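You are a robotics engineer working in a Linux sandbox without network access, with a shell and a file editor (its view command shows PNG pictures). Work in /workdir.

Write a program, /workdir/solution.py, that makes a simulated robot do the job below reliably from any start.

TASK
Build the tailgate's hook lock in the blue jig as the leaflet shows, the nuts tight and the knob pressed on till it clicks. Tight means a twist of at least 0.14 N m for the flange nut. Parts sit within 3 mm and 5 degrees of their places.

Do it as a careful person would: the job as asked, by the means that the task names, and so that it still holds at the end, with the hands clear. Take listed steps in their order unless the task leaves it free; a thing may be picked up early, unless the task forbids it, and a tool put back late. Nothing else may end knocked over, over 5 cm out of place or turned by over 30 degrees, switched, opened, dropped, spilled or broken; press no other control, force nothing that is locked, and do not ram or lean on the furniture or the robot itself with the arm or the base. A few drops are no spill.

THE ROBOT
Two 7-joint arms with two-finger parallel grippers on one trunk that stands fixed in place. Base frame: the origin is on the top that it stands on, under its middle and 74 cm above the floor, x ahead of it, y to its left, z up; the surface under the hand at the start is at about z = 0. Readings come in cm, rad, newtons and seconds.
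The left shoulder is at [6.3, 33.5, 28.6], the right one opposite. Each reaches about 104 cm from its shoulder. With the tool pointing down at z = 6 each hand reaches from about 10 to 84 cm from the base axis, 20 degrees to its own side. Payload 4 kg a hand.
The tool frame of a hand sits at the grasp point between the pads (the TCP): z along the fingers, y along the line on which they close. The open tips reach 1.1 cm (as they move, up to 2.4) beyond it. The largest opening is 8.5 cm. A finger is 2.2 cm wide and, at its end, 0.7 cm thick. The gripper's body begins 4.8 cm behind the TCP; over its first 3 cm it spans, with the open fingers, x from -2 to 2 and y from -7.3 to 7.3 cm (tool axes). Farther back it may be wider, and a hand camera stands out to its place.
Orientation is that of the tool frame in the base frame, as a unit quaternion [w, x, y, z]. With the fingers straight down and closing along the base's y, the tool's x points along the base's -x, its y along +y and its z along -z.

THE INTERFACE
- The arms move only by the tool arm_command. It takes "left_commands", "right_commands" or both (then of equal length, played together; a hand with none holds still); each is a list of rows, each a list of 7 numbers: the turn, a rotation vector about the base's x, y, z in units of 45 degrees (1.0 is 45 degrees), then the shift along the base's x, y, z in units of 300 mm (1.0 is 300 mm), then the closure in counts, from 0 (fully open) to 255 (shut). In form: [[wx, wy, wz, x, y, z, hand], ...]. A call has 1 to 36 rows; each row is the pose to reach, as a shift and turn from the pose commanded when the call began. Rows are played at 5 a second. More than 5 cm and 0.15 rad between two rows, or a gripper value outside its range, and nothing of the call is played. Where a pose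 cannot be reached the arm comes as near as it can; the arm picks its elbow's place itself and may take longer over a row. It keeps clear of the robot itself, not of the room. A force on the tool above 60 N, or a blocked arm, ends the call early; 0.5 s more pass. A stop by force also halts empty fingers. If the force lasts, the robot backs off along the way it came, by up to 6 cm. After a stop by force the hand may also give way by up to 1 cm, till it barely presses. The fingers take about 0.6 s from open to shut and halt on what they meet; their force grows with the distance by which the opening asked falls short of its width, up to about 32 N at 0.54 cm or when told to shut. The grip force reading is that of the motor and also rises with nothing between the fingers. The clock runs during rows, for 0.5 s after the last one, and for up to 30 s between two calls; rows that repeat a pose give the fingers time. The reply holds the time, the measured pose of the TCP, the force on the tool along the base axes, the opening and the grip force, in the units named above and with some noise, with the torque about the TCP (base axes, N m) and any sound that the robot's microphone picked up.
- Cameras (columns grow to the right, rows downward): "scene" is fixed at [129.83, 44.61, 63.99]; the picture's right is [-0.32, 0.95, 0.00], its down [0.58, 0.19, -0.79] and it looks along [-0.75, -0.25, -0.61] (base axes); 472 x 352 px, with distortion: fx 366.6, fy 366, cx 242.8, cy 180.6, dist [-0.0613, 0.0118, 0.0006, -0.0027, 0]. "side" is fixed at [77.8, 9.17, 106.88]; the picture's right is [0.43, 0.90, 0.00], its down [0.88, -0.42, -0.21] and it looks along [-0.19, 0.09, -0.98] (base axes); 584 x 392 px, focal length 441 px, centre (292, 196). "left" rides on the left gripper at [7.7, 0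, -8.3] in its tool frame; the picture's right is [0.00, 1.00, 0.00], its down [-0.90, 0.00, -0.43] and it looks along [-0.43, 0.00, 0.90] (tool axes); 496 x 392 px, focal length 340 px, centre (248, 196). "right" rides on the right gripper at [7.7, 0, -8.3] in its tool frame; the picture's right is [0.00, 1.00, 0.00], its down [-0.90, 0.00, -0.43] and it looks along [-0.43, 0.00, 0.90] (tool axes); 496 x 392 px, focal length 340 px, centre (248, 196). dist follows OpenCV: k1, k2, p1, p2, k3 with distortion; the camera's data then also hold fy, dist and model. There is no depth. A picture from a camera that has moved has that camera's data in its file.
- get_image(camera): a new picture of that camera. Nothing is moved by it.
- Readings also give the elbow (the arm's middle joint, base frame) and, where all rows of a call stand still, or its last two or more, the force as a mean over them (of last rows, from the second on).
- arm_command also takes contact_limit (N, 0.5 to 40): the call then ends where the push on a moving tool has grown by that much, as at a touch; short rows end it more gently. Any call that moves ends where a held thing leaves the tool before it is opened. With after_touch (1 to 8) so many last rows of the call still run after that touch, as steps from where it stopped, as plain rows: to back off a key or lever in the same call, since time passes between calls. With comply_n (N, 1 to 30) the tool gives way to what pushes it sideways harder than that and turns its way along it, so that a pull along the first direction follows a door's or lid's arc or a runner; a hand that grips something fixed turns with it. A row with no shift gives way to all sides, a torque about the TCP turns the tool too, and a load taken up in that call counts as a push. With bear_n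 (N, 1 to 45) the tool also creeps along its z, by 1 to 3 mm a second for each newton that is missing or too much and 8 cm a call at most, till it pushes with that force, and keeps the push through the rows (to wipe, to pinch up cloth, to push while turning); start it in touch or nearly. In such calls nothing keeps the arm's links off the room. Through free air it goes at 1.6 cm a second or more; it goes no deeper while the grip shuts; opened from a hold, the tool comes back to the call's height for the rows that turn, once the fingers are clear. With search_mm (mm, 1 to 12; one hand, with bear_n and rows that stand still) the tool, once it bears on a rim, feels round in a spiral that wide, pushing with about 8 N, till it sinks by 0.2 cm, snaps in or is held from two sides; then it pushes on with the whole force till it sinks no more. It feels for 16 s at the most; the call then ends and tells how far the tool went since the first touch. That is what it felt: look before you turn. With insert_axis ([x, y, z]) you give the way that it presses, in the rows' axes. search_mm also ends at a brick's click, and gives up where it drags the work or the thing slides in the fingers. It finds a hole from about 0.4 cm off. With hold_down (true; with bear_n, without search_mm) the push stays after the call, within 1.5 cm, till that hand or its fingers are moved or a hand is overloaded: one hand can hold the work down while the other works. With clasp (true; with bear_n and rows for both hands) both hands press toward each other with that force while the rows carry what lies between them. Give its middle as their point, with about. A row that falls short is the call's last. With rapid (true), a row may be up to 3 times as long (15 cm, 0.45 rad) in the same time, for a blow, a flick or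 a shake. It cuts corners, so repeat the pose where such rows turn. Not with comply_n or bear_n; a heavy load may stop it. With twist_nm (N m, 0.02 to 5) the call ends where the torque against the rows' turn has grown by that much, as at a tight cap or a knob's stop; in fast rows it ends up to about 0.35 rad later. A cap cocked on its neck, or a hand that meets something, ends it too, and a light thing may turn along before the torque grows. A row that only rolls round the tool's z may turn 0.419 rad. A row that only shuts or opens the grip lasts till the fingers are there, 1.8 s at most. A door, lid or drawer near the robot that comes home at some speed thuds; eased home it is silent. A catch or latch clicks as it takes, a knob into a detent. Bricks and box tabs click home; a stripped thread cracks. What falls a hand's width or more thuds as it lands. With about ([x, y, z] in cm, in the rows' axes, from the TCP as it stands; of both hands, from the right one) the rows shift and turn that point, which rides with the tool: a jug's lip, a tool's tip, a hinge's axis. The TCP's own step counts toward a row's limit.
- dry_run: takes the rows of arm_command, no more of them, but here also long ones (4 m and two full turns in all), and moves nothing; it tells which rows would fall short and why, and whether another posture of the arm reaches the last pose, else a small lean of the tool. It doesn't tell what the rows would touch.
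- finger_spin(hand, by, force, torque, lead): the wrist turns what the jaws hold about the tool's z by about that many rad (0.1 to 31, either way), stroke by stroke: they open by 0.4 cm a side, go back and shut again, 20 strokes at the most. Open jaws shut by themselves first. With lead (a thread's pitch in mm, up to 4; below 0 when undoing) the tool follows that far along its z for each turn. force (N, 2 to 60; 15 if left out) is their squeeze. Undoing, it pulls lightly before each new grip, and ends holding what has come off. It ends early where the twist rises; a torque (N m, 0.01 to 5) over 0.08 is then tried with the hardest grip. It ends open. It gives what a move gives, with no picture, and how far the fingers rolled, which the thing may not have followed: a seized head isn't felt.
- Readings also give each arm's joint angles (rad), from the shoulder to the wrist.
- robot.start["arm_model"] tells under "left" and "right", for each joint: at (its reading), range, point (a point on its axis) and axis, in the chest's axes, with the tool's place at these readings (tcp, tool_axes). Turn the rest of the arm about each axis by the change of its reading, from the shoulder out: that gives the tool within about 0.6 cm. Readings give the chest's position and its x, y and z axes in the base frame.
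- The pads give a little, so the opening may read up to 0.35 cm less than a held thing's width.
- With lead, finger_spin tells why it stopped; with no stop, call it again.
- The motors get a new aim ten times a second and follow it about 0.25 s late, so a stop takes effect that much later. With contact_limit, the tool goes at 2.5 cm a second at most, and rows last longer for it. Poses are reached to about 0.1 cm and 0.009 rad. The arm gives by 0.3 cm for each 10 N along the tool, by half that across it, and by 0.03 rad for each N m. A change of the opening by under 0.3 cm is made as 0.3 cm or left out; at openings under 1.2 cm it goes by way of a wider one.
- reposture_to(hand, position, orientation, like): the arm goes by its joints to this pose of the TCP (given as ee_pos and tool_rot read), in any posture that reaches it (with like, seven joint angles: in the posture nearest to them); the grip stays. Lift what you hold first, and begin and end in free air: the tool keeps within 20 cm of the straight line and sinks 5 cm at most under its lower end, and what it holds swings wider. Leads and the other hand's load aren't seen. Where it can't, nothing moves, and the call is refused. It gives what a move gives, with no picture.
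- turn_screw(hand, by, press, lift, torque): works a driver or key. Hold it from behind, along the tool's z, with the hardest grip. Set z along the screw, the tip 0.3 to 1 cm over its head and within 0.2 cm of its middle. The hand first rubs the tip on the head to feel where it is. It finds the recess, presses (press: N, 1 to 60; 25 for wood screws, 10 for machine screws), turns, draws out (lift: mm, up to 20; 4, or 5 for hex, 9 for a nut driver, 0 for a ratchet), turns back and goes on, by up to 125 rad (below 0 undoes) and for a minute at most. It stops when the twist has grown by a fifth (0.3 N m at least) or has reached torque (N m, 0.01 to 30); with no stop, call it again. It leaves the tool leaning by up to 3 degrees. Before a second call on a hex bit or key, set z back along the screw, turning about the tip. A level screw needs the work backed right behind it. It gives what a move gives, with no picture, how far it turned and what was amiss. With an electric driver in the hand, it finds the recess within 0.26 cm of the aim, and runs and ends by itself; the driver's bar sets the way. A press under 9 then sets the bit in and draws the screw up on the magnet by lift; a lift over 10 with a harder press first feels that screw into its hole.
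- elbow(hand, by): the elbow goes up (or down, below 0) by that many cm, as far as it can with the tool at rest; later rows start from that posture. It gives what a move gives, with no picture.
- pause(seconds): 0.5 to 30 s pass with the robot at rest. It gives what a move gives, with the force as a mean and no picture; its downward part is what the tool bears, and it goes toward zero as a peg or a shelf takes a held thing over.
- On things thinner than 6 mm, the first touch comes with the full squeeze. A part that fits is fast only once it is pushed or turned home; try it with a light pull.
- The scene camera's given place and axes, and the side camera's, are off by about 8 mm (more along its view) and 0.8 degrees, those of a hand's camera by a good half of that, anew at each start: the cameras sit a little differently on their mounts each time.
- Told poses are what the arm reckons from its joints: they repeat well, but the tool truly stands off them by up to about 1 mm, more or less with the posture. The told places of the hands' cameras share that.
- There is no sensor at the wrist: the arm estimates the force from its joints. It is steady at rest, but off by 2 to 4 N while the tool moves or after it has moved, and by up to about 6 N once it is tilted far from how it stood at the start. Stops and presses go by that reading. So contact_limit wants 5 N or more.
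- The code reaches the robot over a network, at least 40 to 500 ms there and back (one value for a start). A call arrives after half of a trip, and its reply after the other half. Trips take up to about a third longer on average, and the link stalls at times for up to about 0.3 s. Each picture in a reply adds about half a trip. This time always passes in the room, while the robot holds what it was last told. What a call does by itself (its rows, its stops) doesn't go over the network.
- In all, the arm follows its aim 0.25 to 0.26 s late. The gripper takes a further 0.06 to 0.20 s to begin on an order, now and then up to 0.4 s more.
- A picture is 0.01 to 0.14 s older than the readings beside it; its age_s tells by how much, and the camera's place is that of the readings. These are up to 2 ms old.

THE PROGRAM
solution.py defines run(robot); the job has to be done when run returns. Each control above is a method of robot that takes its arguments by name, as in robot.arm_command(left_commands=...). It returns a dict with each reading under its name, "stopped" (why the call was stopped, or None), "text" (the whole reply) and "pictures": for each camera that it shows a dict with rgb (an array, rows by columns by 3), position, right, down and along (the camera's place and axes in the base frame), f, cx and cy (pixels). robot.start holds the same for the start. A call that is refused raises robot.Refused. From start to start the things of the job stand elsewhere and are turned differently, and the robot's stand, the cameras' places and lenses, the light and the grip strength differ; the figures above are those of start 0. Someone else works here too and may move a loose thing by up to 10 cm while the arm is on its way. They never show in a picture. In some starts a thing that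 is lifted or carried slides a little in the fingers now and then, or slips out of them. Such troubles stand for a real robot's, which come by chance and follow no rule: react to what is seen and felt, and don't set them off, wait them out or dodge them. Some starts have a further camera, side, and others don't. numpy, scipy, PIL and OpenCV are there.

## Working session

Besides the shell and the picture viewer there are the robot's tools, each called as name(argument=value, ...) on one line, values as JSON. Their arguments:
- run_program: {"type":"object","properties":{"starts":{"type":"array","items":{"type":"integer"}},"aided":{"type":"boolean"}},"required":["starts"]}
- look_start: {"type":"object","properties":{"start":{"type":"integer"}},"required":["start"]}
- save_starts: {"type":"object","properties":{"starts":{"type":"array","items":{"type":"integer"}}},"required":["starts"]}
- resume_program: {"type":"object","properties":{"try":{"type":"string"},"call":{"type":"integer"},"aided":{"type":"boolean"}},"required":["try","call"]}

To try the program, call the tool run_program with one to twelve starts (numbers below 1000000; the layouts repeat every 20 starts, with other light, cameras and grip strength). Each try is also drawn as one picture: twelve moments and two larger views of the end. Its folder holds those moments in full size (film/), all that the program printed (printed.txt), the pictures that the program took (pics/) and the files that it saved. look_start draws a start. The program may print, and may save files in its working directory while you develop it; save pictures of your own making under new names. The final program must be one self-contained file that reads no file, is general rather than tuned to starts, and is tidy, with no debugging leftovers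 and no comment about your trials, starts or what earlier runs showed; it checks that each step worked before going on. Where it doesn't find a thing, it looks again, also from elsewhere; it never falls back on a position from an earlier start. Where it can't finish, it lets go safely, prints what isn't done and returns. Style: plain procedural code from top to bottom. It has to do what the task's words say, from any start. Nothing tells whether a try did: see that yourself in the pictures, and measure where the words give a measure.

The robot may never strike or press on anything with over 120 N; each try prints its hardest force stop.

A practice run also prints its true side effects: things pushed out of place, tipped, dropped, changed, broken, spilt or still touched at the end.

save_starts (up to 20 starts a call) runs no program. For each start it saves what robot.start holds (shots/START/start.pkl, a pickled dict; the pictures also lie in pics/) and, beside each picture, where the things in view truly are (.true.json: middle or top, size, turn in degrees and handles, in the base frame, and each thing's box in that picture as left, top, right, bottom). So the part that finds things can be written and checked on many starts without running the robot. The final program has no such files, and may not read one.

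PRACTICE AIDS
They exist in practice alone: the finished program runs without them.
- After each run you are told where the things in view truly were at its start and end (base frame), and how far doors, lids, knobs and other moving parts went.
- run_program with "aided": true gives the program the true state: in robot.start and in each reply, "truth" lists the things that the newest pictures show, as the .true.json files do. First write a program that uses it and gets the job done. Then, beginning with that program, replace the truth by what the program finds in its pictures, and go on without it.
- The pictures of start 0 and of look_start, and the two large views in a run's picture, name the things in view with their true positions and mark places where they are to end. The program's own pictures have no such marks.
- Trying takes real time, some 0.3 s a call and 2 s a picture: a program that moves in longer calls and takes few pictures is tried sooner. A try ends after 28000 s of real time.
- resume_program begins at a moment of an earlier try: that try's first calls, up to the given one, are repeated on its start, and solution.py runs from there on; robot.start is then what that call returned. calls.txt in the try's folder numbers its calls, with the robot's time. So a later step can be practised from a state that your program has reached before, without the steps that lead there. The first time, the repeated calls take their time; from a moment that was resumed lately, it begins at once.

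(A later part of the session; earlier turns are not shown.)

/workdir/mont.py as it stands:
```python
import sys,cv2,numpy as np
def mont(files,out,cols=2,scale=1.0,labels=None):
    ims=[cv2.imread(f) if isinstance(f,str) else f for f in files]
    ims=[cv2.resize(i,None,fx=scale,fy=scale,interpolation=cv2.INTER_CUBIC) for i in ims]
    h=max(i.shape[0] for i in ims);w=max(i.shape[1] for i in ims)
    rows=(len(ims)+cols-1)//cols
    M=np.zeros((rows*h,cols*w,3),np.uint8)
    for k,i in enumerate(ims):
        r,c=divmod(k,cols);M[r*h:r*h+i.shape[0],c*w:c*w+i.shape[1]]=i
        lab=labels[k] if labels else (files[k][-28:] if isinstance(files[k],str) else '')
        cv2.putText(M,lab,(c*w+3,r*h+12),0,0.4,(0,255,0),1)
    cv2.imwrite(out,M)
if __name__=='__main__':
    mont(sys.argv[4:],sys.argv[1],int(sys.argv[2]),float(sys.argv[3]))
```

run_program(starts=[0], aided=true)

```text
start 0: the program ran to its end; ended at 49 s after 27 calls; force stops 0; side effects: none; picture: runs/002_start0/film.png
truly, at the start (base frame, cm): back plate middle [82.4, -2.2, 2.8], turned 140.0 degrees; lock hook middle [88.6, 16.7, 0.5], turned -33.0 degrees; lock lever middle [84.0, 30.6, 1.4], turned 149.0 degrees; link bar middle [70.0, 22.5, 0.4], turned 111.0 degrees; pivot bush middle [36.1, 32.9, 1.7], turned 175.0 degrees; thrust washer middle [51.0, 31.5, 1.4], turned 180.0 degrees; spacer collar middle [39.8, 36.2, 0.9], turned -83.0 degrees; link pin middle [27.5, 33.0, 3.9], turned 180.0 degrees; pivot bush middle [41.4, 24.6, 1.7], turned 140.0 degrees; thrust washer middle [45.0, 31.5, 1.4], turned 180.0 degrees; spacer collar middle [8.2, 11.0, 0.9], turned 162.0 degrees; link pin middle [22.0, 33.0, 3.9], turned -180.0 degrees; rubber buffer middle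 [55.3, 4.6, 1.7], turned -59.0 degrees; cover plate middle [23.6, 16.3, 1.2], turned -176.0 degrees; safety pin middle [12.4, 20.2, 0.8], turned 0.0 degrees; flange nut middle [56.5, 26.0, 0.7], turned -85.0 degrees
truly, at the end (base frame, cm): back plate middle [82.4, -2.2, 2.8], turned 140.0 degrees; lock hook middle [88.6, 16.7, 0.5], turned -33.0 degrees; lock lever middle [84.0, 30.6, 1.4], turned 149.0 degrees; link bar middle [70.0, 22.5, 0.4], turned 111.0 degrees; pivot bush middle [36.1, 32.9, 1.7], turned 175.0 degrees; thrust washer middle [51.0, 31.5, 1.4], turned 180.0 degrees; spacer collar middle [39.8, 36.2, 0.9], turned -83.0 degrees; link pin middle [27.5, 33.0, 3.9], turned 180.0 degrees; pivot bush middle [41.4, 24.6, 1.7], turned 140.0 degrees; thrust washer middle [45.0, 31.5, 1.4], turned 180.0 degrees; spacer collar middle [8.2, 11.0, 0.9], turned 162.0 degrees; link pin middle [22.0, 33.0, 3.9], turned -180.0 degrees; rubber buffer middle [55.3, 4.6, 1.7], turned -59.0 degrees; cover plate middle [23.6, 16.3, 1.2], turned -176.0 degrees; safety pin middle [12.4, 20.2, 0.8], turned 0.0 degrees; flange nut middle [56.5, 26.0, 0.7], turned -85.0 degrees
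.0, 0.0, 0.0], [0.0, 1.0, 0.0], [0.0, 0.0, 1.0]]
stops so far: 1
[55.          1.96493692 11.21868163] t: 40.2
left_ee_pos: [54.99, 1.93, 11.03]
left_tool_rot: [0.446, 0.55, -0.55, 0.443]
left_ft_force: [-1.3, 2.6, -1.5]
left_torque: [0.03, -0.28, 0.2]
left_opening: 8.52
left_gripper_force: 0.1
left_joint angles: [0.353, 1.19, 0.539, 1.674, -1.791, 1.792, 2.733]
left_elbow: [43.0, 20.1, 43.9]
right_ee_pos: [30.45, -22.81, 48.17]
right_tool_rot: [0.041, 0.01, 0.999, -0.034]
right_ft_force: [1.0, -1.0, 1.1]
right_torque: [0.35, 0.19, 0.1]
right_opening: 8.52
right_gripper_force: 0.1
right_joint angles: [0.956, -0.141, 0.358, 1.424, 0.157, 1.82, 2.562]
right_elbow: [3.19, -37.99, 70.28]
left joints allow a turn about the tool's z of: [0.349, -5.76]
chest position: [0.01, 0.0, 28.54]
chest axes: [[1.0, 0.0, 0.0], [0.0, 1.0, 0.0], [0.0, 0.0, 1.0]]
stops so far: 1
[46.          1.96493692 11.21868163] t: 42.1
left_ee_pos: [45.98, 1.99, 11.35]
left_tool_rot: [0.444, 0.551, -0.549, 0.445]
left_ft_force: [0.6, 1.7, -2.2]
left_torque: [-0.18, -0.26, -0.19]
left_opening: 8.52
left_gripper_force: 0.1
left_joint angles: [0.354, 1.119, 0.473, 1.993, -1.724, 1.768, 3.005]
left_elbow: [41.79, 20.39, 46.7]
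right_ee_pos: [30.45, -22.81, 48.16]
right_tool_rot: [0.041, 0.01, 0.999, -0.034]
right_ft_force: [0.8, -0.8, 1.1]
right_torque: [0.34, 0.19, 0.05]
right_opening: 8.52
right_gripper_force: 0.1
right_joint angles: [0.956, -0.141, 0.358, 1.424, 0.157, 1.82, 2.562]
right_elbow: [3.19, -37.99, 70.28]
left joints allow a turn about the tool's z of: [0.0, -5.934]
chest position: [0.01, 0.0, 28.54]
chest axes: [[1.0, 0.0, 0.0], [0.0, 1.0, 0.0], [0.0, 0.0, 1.0]]
stops so far: 1
[36.          1.96493692 11.21868163] t: 48.8
left_ee_pos: [35.99, 1.98, 11.19]
left_tool_rot: [0.444, 0.551, -0.549, 0.445]
left_ft_force: [-0.7, 2.5, -1.3]
left_torque: [-0.06, -0.24, 0.26]
left_opening: 8.52
left_gripper_force: 0.2
left_joint angles: [-0.778, 1.695, -1.166, 2.265, -0.49, 0.021, 2.426]
left_elbow: [35.12, 62.98, 24.0]
right_ee_pos: [30.45, -22.81, 48.17]
right_tool_rot: [0.041, 0.01, 0.999, -0.034]
right_ft_force: [0.9, -0.8, 1.2]
right_torque: [0.34, 0.21, 0.08]
right_opening: 8.52
right_gripper_force: 0.1
right_joint angles: [0.956, -0.141, 0.358, 1.424, 0.157, 1.82, 2.562]
right_elbow: [3.19, -37.99, 70.28]
left joints allow a turn about the tool's z of: [2.618, -6.283]
chest position: [0.01, 0.0, 28.54]
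chest axes: [[1.0, 0.0, 0.0], [0.0, 1.0, 0.0], [0.0, 0.0, 1.0]]
stops so far: 1
```

```bash
cd /workdir; ls -R runs/002_start0; cat runs/002_start0/calls.txt; head -c 9000 runs/002_start0/printed.txt
```

```text
runs/002_start0:
calls.txt
film
film.png
pics
printed.txt
solution.py

runs/002_start0/film:
00_0s.png
01_19s.png
02_19s.png
03_25s.png
04_32s.png
05_32s.png
06_37s.png
07_37s.png
08_42s.png
09_49s.png
10_49s.png
11_49s.png

runs/002_start0/pics:
000_left.json
000_left.png
000_right.json
000_right.png
000_scene.json
000_scene.png
000_side.json
000_side.png
006_left.json
006_left.png
008_left.json
008_left.png
011_left.json
011_left.png
013_left.json
013_left.png
015_left.json
015_left.png
018_left.json
018_left.png
020_left.json
020_left.png
022_left.json
022_left.png
025_left.json
025_left.png
027_left.json
027_left.png
029_left.json
029_left.png
033_left.json
033_left.png
1 1.5 s arm_command
2 4.8 s reposture_to
3 19.3 s reposture_to
4 21.1 s arm_command
5 21.4 s get_image
6 23.3 s arm_command
7 23.6 s get_image
8 25.2 s arm_command
9 25.5 s get_image
10 27.2 s arm_command
11 27.6 s get_image
12 29.4 s arm_command
13 29.7 s get_image
14 31.6 s arm_command
15 32.0 s get_image
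16 33.5 s arm_command
17 33.9 s get_image
18 35.5 s arm_command
19 35.8 s get_image
20 37.4 s arm_command
21 37.7 s get_image
22 40.2 s arm_command
23 40.5 s get_image
24 42.1 s arm_command
25 42.4 s get_image
26 48.8 s arm_command
27 49.1 s get_image
/workdir/runs/002_start0 ['.link', 'solution.py', 'printed.txt', 'pics'] 3.13.15 (main, Aug  5 2026, 12:25:43) [GCC 15.3.0] ['Refused', 'start']
t: 0.0
left_ee_pos: [48.0, 40.37, 30.87]
left_tool_rot: [0.0, 0.0, 1.0, 0.0]
left_ft_force: [0.0, 0.0, 0.0]
left_torque: [0.0, 0.0, 0.0]
left_opening: 8.52
left_gripper_force: 0.0
left_joint angles: [0.552, 0.41, 1.079, 1.534, -0.365, 1.414, -2.592]
left_elbow: [21.21, 24.7, 66.89]
right_ee_pos: [37.62, 0.64, 27.03]
right_tool_rot: [0.0, 0.0, 1.0, 0.0]
right_ft_force: [0.0, 0.0, 0.0]
right_torque: [0.0, 0.0, 0.0]
right_opening: 8.52
right_gripper_force: 0.0
right_joint angles: [0.784, 0.396, -0.044, 1.48, 0.017, 1.265, 2.313]
right_elbow: [17.89, -21.9, 67.39]
chest position: [0.01, 0.0, 28.54]
chest axes: [[1.0, 0.0, 0.0], [0.0, 1.0, 0.0], [0.0, 0.0, 1.0]]
[{'name': 'back plate', 'centre': [82.4, -2.2, 2.8], 'size': [15.6, 9.3, 5.5], 'yaw': 140.0, 'tilt': 0, 'foot_top_z': [0.0, 5.5]}, {'name': 'lock hook', 'centre': [88.6, 16.7, 0.5], 'size': [11.3, 7.1, 1.0], 'yaw': -33.0, 'tilt': 0, 'foot_top_z': [0.0, 1.0]}, {'name': 'lock lever', 'centre': [84.0, 30.6, 1.4], 'size': [10.9, 6.0, 2.8], 'yaw': 149.0, 'tilt': 0, 'foot_top_z': [0.0, 2.8]}, {'name': 'link bar', 'centre': [70.0, 22.5, 0.4], 'size': [8.8, 2.0, 0.8], 'yaw': 111.0, 'tilt': 0, 'foot_top_z': [0.0, 0.8]}, {'name': 'pivot bush', 'centre': [36.1, 32.9, 1.7], 'size': [1.6, 1.6, 3.3], 'yaw': 175.0, 'tilt': 0, 'foot_top_z': [0.0, 3.3]}, {'name': 'thrust washer', 'centre': [51.0, 31.5, 1.4], 'size': [3.0, 3.0, 0.4], 'yaw': 180.0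, 'tilt': 0, 'foot_top_z': [1.2, 1.6]}, {'name': 'spacer collar', 'centre': [39.8, 36.2, 0.9], 'size': [2.5, 2.5, 1.8], 'yaw': -83.0, 'tilt': 0, 'foot_top_z': [0.0, 1.8]}, {'name': 'link pin', 'centre': [27.5, 33.0, 3.9], 'size': [1.6, 1.6, 2.7], 'yaw': 180.0, 'tilt': 0, 'foot_top_z': [2.5, 5.2]}, {'name': 'pivot bush', 'centre': [41.4, 24.6, 1.7], 'size': [1.6, 1.6, 3.3], 'yaw': 140.0, 'tilt': 0, 'foot_top_z': [0.0, 3.3]}, {'name': 'thrust washer', 'centre': [45.0, 31.5, 1.4], 'size': [3.0, 3.0, 0.4], 'yaw': 180.0, 'tilt': 0, 'foot_top_z': [1.2, 1.6]}, {'name': 'spacer collar', 'centre': [8.2, 11.0, 0.9], 'size': [2.5, 2.5, 1.8], 'yaw': 162.0, 'tilt': 0, 'foot_top_z': [0.0, 1.8]}, {'name': 'link pin', 'centre': [22.0, 33.0, 3.9], 'size': [1.6, 1.6, 2.7], 'yaw': -180.0, 'tilt': 0, 'foot_top_z': [2.5, 5.2]}, {'name': 'rubber buffer', 'centre': [55.3, 4.6, 1.7], 'size': [2.2, 2.2, 3.3], 'yaw': -59.0, 'tilt': 0, 'foot_top_z': [0.0, 3.3]}, {'name': 'cover plate', 'centre': [23.6, 16.3, 1.2], 'size': [14.6, 8.7, 2.4], 'yaw': -176.0, 'tilt': 0, 'foot_top_z': [0.0, 2.4]}, {'name': 'safety pin', 'centre': [12.4, 20.2, 0.8], 'size': [2.2, 2.2, 5.8], 'yaw': 0.0, 'tilt': 81, 'foot_top_z': [-0.9, 2.5]}, {'name': 'flange nut', 'centre': [56.5, 26.0, 0.7], 'size': [2.2, 2.2, 1.4], 'yaw': -85.0, 'tilt': 0, 'foot_top_z': [0.0, 1.4]}]
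t: 1.5
left_ee_pos: [48.0, 40.37, 30.87]
left_tool_rot: [0.0, 0.0, 1.0, 0.0]
left_ft_force: [0.0, 0.0, 0.0]
left_torque: [0.0, 0.0, 0.01]
left_opening: 8.52
left_gripper_force: 0.0
left_joint angles: [0.552, 0.41, 1.079, 1.534, -0.363, 1.414, -2.592]
left_elbow: [21.21, 24.7, 66.89]
right_ee_pos: [37.61, 0.55, 43.06]
right_tool_rot: [0.001, 0.0, 1.0, 0.001]
right_ft_force: [-0.3, 0.5, 0.8]
right_torque: [-0.11, -0.13, 0.05]
right_opening: 8.52
right_gripper_force: 0.1
right_joint angles: [0.771, 0.372, -0.072, 1.002, 0.026, 1.766, 2.309]
right_elbow: [17.29, -22.71, 67.8]
right joints allow a turn about the tool's z of: [5.934, -0.873]
chest position: [0.01, 0.0, 28.54]
chest axes: [[1.0, 0.0, 0.0], [0.0, 1.0, 0.0], [0.0, 0.0, 1.0]] dict_keys(['stopped', 'text', 't', 'left_ee_pos', 'left_tool_rot', 'left_ft_force', 'left_torque', 'left_opening', 'left_gripper_force', 'left_joint angles', 'left_elbow', 'right_ee_pos', 'right_tool_rot', 'right_ft_force', 'right_torque', 'right_opening', 'right_gripper_force', 'right_joint angles', 'right_elbow', "right joints allow a turn about the tool's z of", 'chest position', 'chest axes', 'truth', 'pictures']) dict_keys([])
t: 4.8
left_ee_pos: [48.01, 40.34, 30.85]
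left_tool_rot: [0.0, 0.0, 1.0, 0.0]
left_ft_force: [-1.0, -0.4, 0.1]
left_torque: [0.1, -0.14, 0.01]
left_opening: 8.52
left_gripper_force: 0.1
left_joint angles: [0.552, 0.41, 1.079, 1.536, -0.365, 1.414, -2.592]
left_elbow: [21.21, 24.7, 66.89]
right_ee_pos: [30.45, -22.81, 48.17]
right_tool_rot: [0.041, 0.01, 0.999, -0.035]
right_ft_force: [0.9, -0.9, 1.3]
right_torque: [0.33, 0.2, 0.08]
right_opening: 8.52
right_gripper_force: 0.1
right_joint angles: [0.956, -0.141, 0.358, 1.424, 0.159, 1.82, 2.56]
right_elbow: [3.19, -37.99, 70.28]
the right upper arm leant on something, up to 56 N
chest position: [0.01, 0.0, 28.54]
chest axes: [[1.0, 0.0, 0.0], [0.0, 1.0, 0.0], [0.0, 0.0, 1.0]]
stops so far: 1
stopped (right hand): the arm was blocked (upper arm on something outside); the commanded pose is now the measured one
[64.         -6.36506308 26.00868163] t: 21.1
left_ee_pos: [64.01, -6.33, 26.02]
left_tool_rot: [0.446, 0.55, -0.55, 0.443]
left_ft_force: [1.1, 2.6, -1.4]
left_torque: [-0.03, -0.32, -0.14]
left_opening: 8.52
left_gripper_force: 0.2
left_joint angles: [0.452, 1.025, 0.595, 1.316, -1.862, 1.663, 2.196]
left_elbow: [38.81, 17.83, 50.19]
right_ee_pos: [30.45, -22.81, 48.17]
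right_tool_rot: [0.041, 0.01, 0.999, -0.034]
right_ft_force: [1.0, -0.9, 1.1]
right_torque: [0.32, 0.21, 0.08]
right_opening: 8.52
right_gripper_force: 0.1
right_joint angles: [0.956, -0.141, 0.358, 1.424, 0.157, 1.82, 2.562]
right_elbow: [3.19, -37.99, 70.28]
left joints allow a turn about the tool's z of: [0.873, -5.236]
chest position: [0.01, 0.0, 28.54]
chest axes: [[1.0, 0.0, 0.0], [0.0, 1.0, 0.0], [0.0, 0.0, 1.0]]
stops so far: 1
[55.         -6.36506308 26.00868163] t: 23.3
left_ee_pos: [54.91, -6.38, 26.07]
left_tool_rot: [0.445, 0.551, -0.549, 0.444]
left_ft_force: [0.4, 2.9, -1.0]
left_torque: [0.09, -0.29, 0.08]
left_opening: 8.52
left_gripper_force: 0.0
left_joint angles: [0.559, 0.887, 0.614, 1.689, -1.833, 1.681, 2.41]
left_elbow: [34.2, 16.21, 54.89]
right_ee_pos: [30.45, -22.81, 48.16]
right_tool_rot: [0.041, 0.01, 0.999, -0.034]
right_ft_force: [0.8, -0.8, 1.1]
right_torque: [0.34, 0.18, 0.08]
right_opening: 8.52
right_gripper_force: 0.0
right_joint angles: [0.956, -0.141, 0.358, 1.424, 0.157, 1.82, 2.562]
right_elbow: [3.19, -37.99, 70.28]
left joints allow a turn about the tool's z of: [0.698, -5.411]
chest position: [0.01, 0.0, 28.54]
chest axes: [[1.0, 0.0, 0.0], [0.0, 1.0, 0.0], [0.0, 0.0, 1.0]]
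stops so far: 1
[46.         -6.36506308 26.00868163] t: 25.2
left_ee_pos: [46.11, -6.34, 25.98]
left_tool_rot: [0.444, 0.552, -0.548, 0.445]
left_ft_force: [0.5, 2.4, -1.3]
left_torque: [0.07, -0.1, -0.1]
left_opening: 8.52
left_gripper_force: 0.1
left_joint angles: [0.649, 0.778, 0.628, 2.002, -1.82, 1.679, 2.604]
left_elbow: [30.1, 15.51, 58.3]
right_ee_pos: [30.45, -22.81, 48.16]
right_tool_rot: [0.041, 0.01, 0.999, -0.034]
right_ft_force: [0.9, -0.8, 1.3]
right_torque: [0.34, 0.2, 0.08]
right_opening: 8.52
right_gripper_force: 0.0
right_joint angles: [0.956, -0.14, 0.358, 1.424, 0.157, 1.82, 2.562]
right_elbow: [3.19, -37.99, 70.28]
left joints allow a turn about the tool's z of: [0.524, -5.585]
chest position: [0.01, 0.0, 28.54]
chest axes: [[1.0, 0.0, 0.0], [0.0, 1.0, 0.0], [0.0, 0.0, 1.0]]
stops so far: 1
[36.         -6.36506308 26.00868163] t: 27.2
left_ee_pos: [35.95, -6.39, 25.99]
left_tool_rot: [0.444, 0.551, -0.549, 0.445]
left_ft_force: [-0.3, 2.5, -1.8]
left_torque: [-0.05, -0.34, 0.0]
left_opening: 8.52
left_gripper_force: 0.1
left_joint angles: [0.749, 0.679, 0.628, 2.32, -1.836, 1.667, 2.815]
left_elbow: [25.99, 15.3, 61.1]
right_ee_pos: [30.45, -22.81, 48.16]
right_tool_rot: [0.041, 0.01, 0.999, -0.034]
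right_ft_force: [0.9, -0.8, 1.1]
right_torque: [0.31, 0.21, 0.09]
right_opening: 8.52
right_gripper_force: 0.0
right_joint angles: [0.956, -0.141, 0.358, 1.424, 0.157, 1.82, 2.562]
right_elbow: [3.19, -37.99, 70.28]
left joints allow a turn about the tool's z of: [0.175, -5.934]
chest position: [0.01, 0.0, 28.54]
chest axes: [[1.0, 0.0, 0.0], [0.0, 1.0, 0.0], [0.0, 0.0, 1.0]]
stops so far: 1
[36.         -1.95506308 18.17868163] t: 29.4
left_ee_pos: [36.02, -1.99, 18.17]
left_tool_rot: [0.445, 0.551, -0.55, 0.443]
left_ft_force: [0.0, 1.0, -2.3]
left_torque: [-0.04, -0.32, 0.13]
left_opening: 8.52
left_gripper_force: 0.1
left_joint angles: [0.724, 1.031, 0.799, 2.349, -1.792, 2.019, 3.053]
left_elbow: [33.7, 9.51, 49.8]
right_ee_pos: [30.45, -22.81, 48.17]
right_tool_rot: [0.041, 0.01, 0.999, -0.034]
right_ft_force: [0.8, -0.9, 1.2]
right_torque: [0.33, 0.18, 0.09]
right_opening: 8.52
right_gripper_force: 0.0
right_joint angles: [0.956, -0.141, 0.358, 1.424, 0.157, 1.82, 2.56]
right_elbow: [3.19, -37.99, 70.28]
left joints allow a turn about the tool's z of: [0.0, -6.109]
chest position: [0.01, 0.0, 28.54]
chest axes: [[1.0, 0.0, 0.0], [0.0, 1.0, 0.0], [0.0, 0.0, 1.0]]
stops so far: 1
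[46
```

View /workdir/runs/002_start0/film.png

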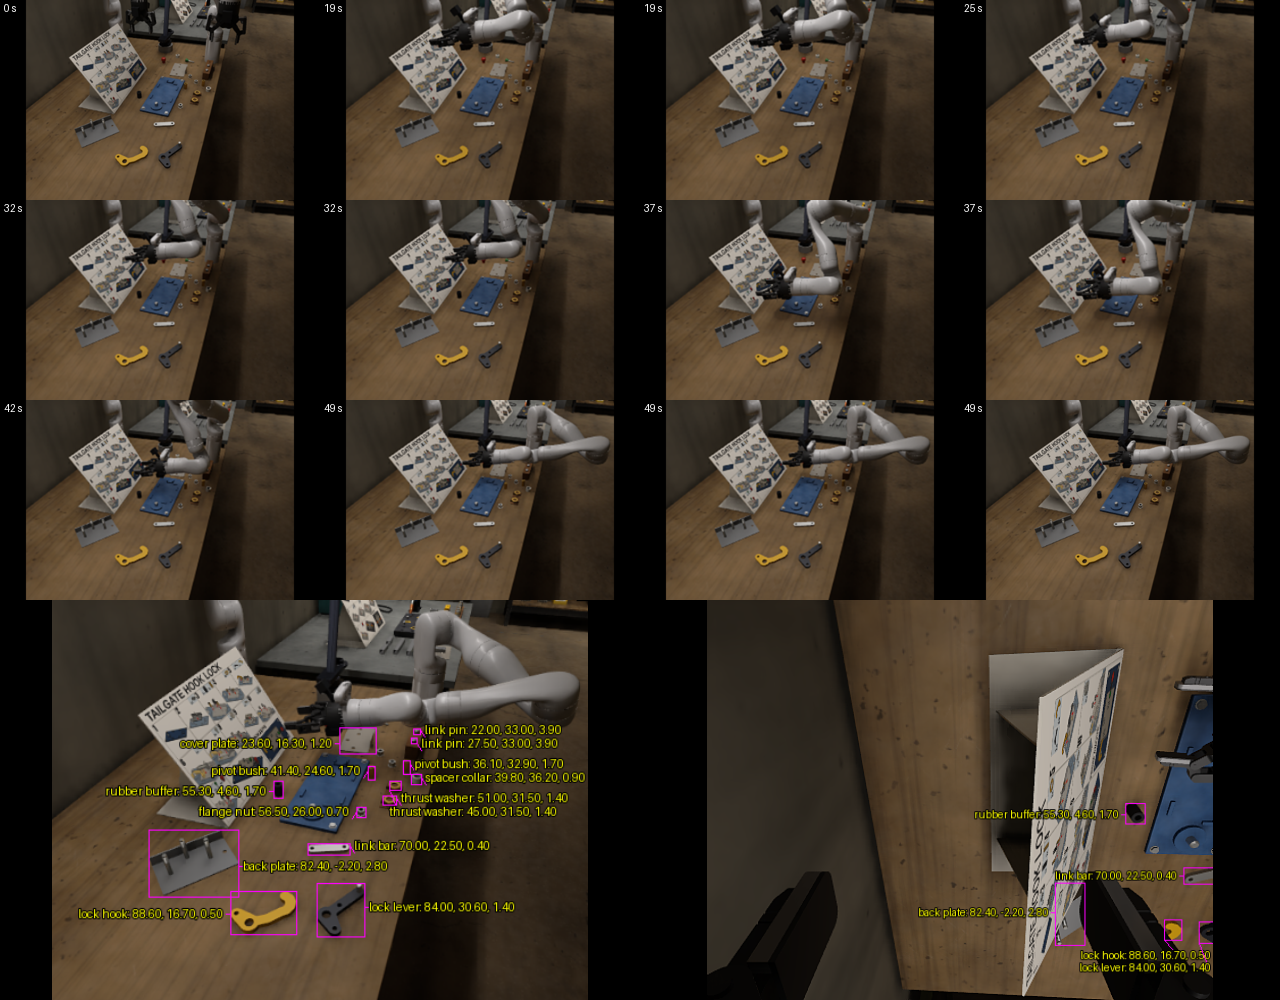

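```bash
cd /workdir; python3 mont.py v/a.png 4 1 runs/002_start0/pics/0{06,08,11,13,22,20,18,15,25,27,29,33}_left.png
```

```text
(no output)
```

View /workdir/v/a.png

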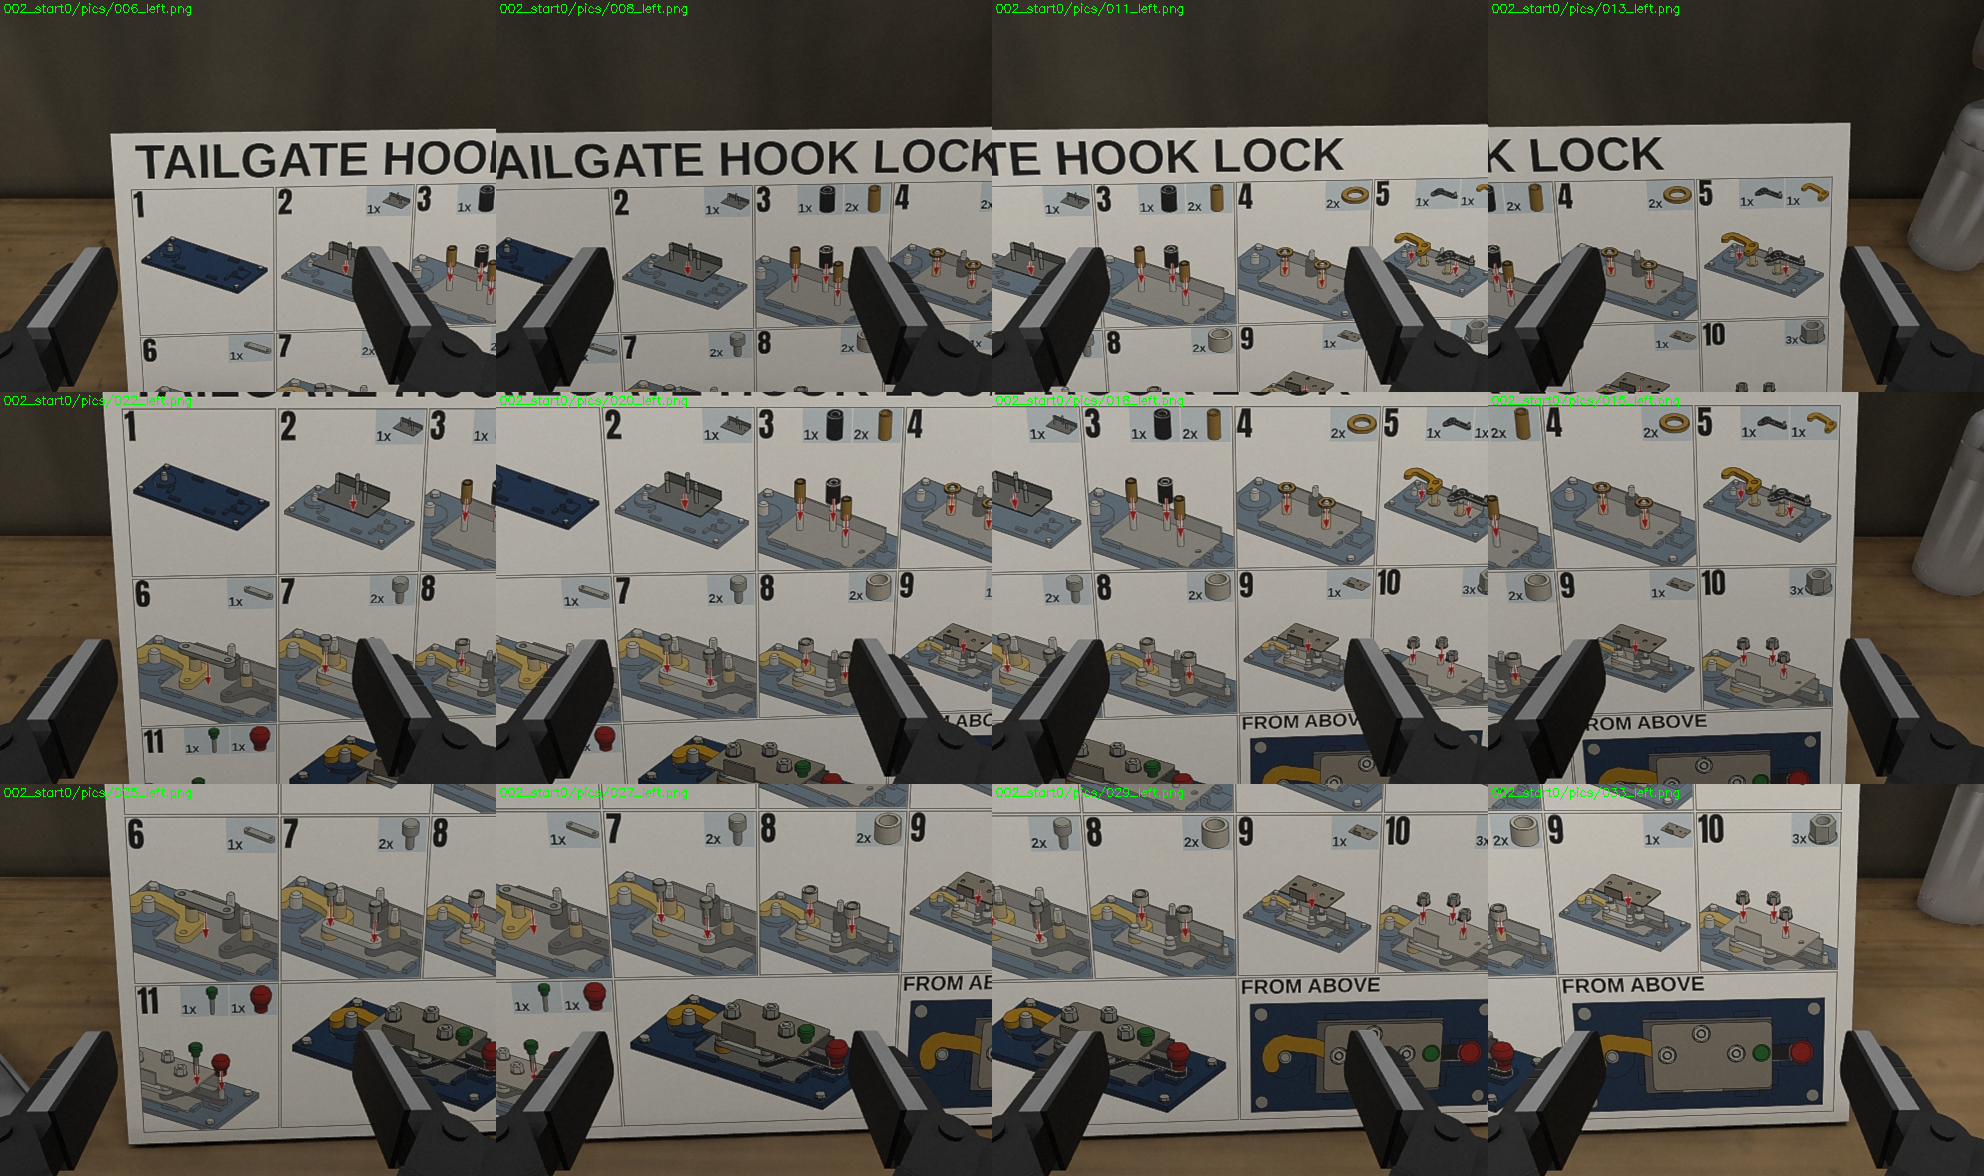

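```bash
cd /workdir; python3 - <<'E'
import cv2
from mont import mont
def c(n,x0,y0,x1,y1,s=4):
    i=cv2.imread(f'runs/002_start0/pics/{n}_left.png')[y0:y1,x0:x1]
    i=cv2.convertScaleAbs(i,alpha=1.35)
    return cv2.resize(i,None,fx=s,fy=s,interpolation=cv2.INTER_LANCZOS4)
mont([c('022',125,15,280,180),c('020',110,15,265,180),c('020',255,15,410,180),c('018',240,15,395,180),c('015',200,15,355,180),c('025',125,30,280,195)],'v/a.png',3)
mont([c('025',275,30,430,195),c('027',255,30,410,195),c('029',240,30,395,195),c('033',200,30,355,195),c('025',130,195,285,360)],'v/b.png',3)
mont([c('027',120,195,370,335,5),c('033',75,195,350,335,5)],'v/c.png',1)
E
```

```text
(no output)
```

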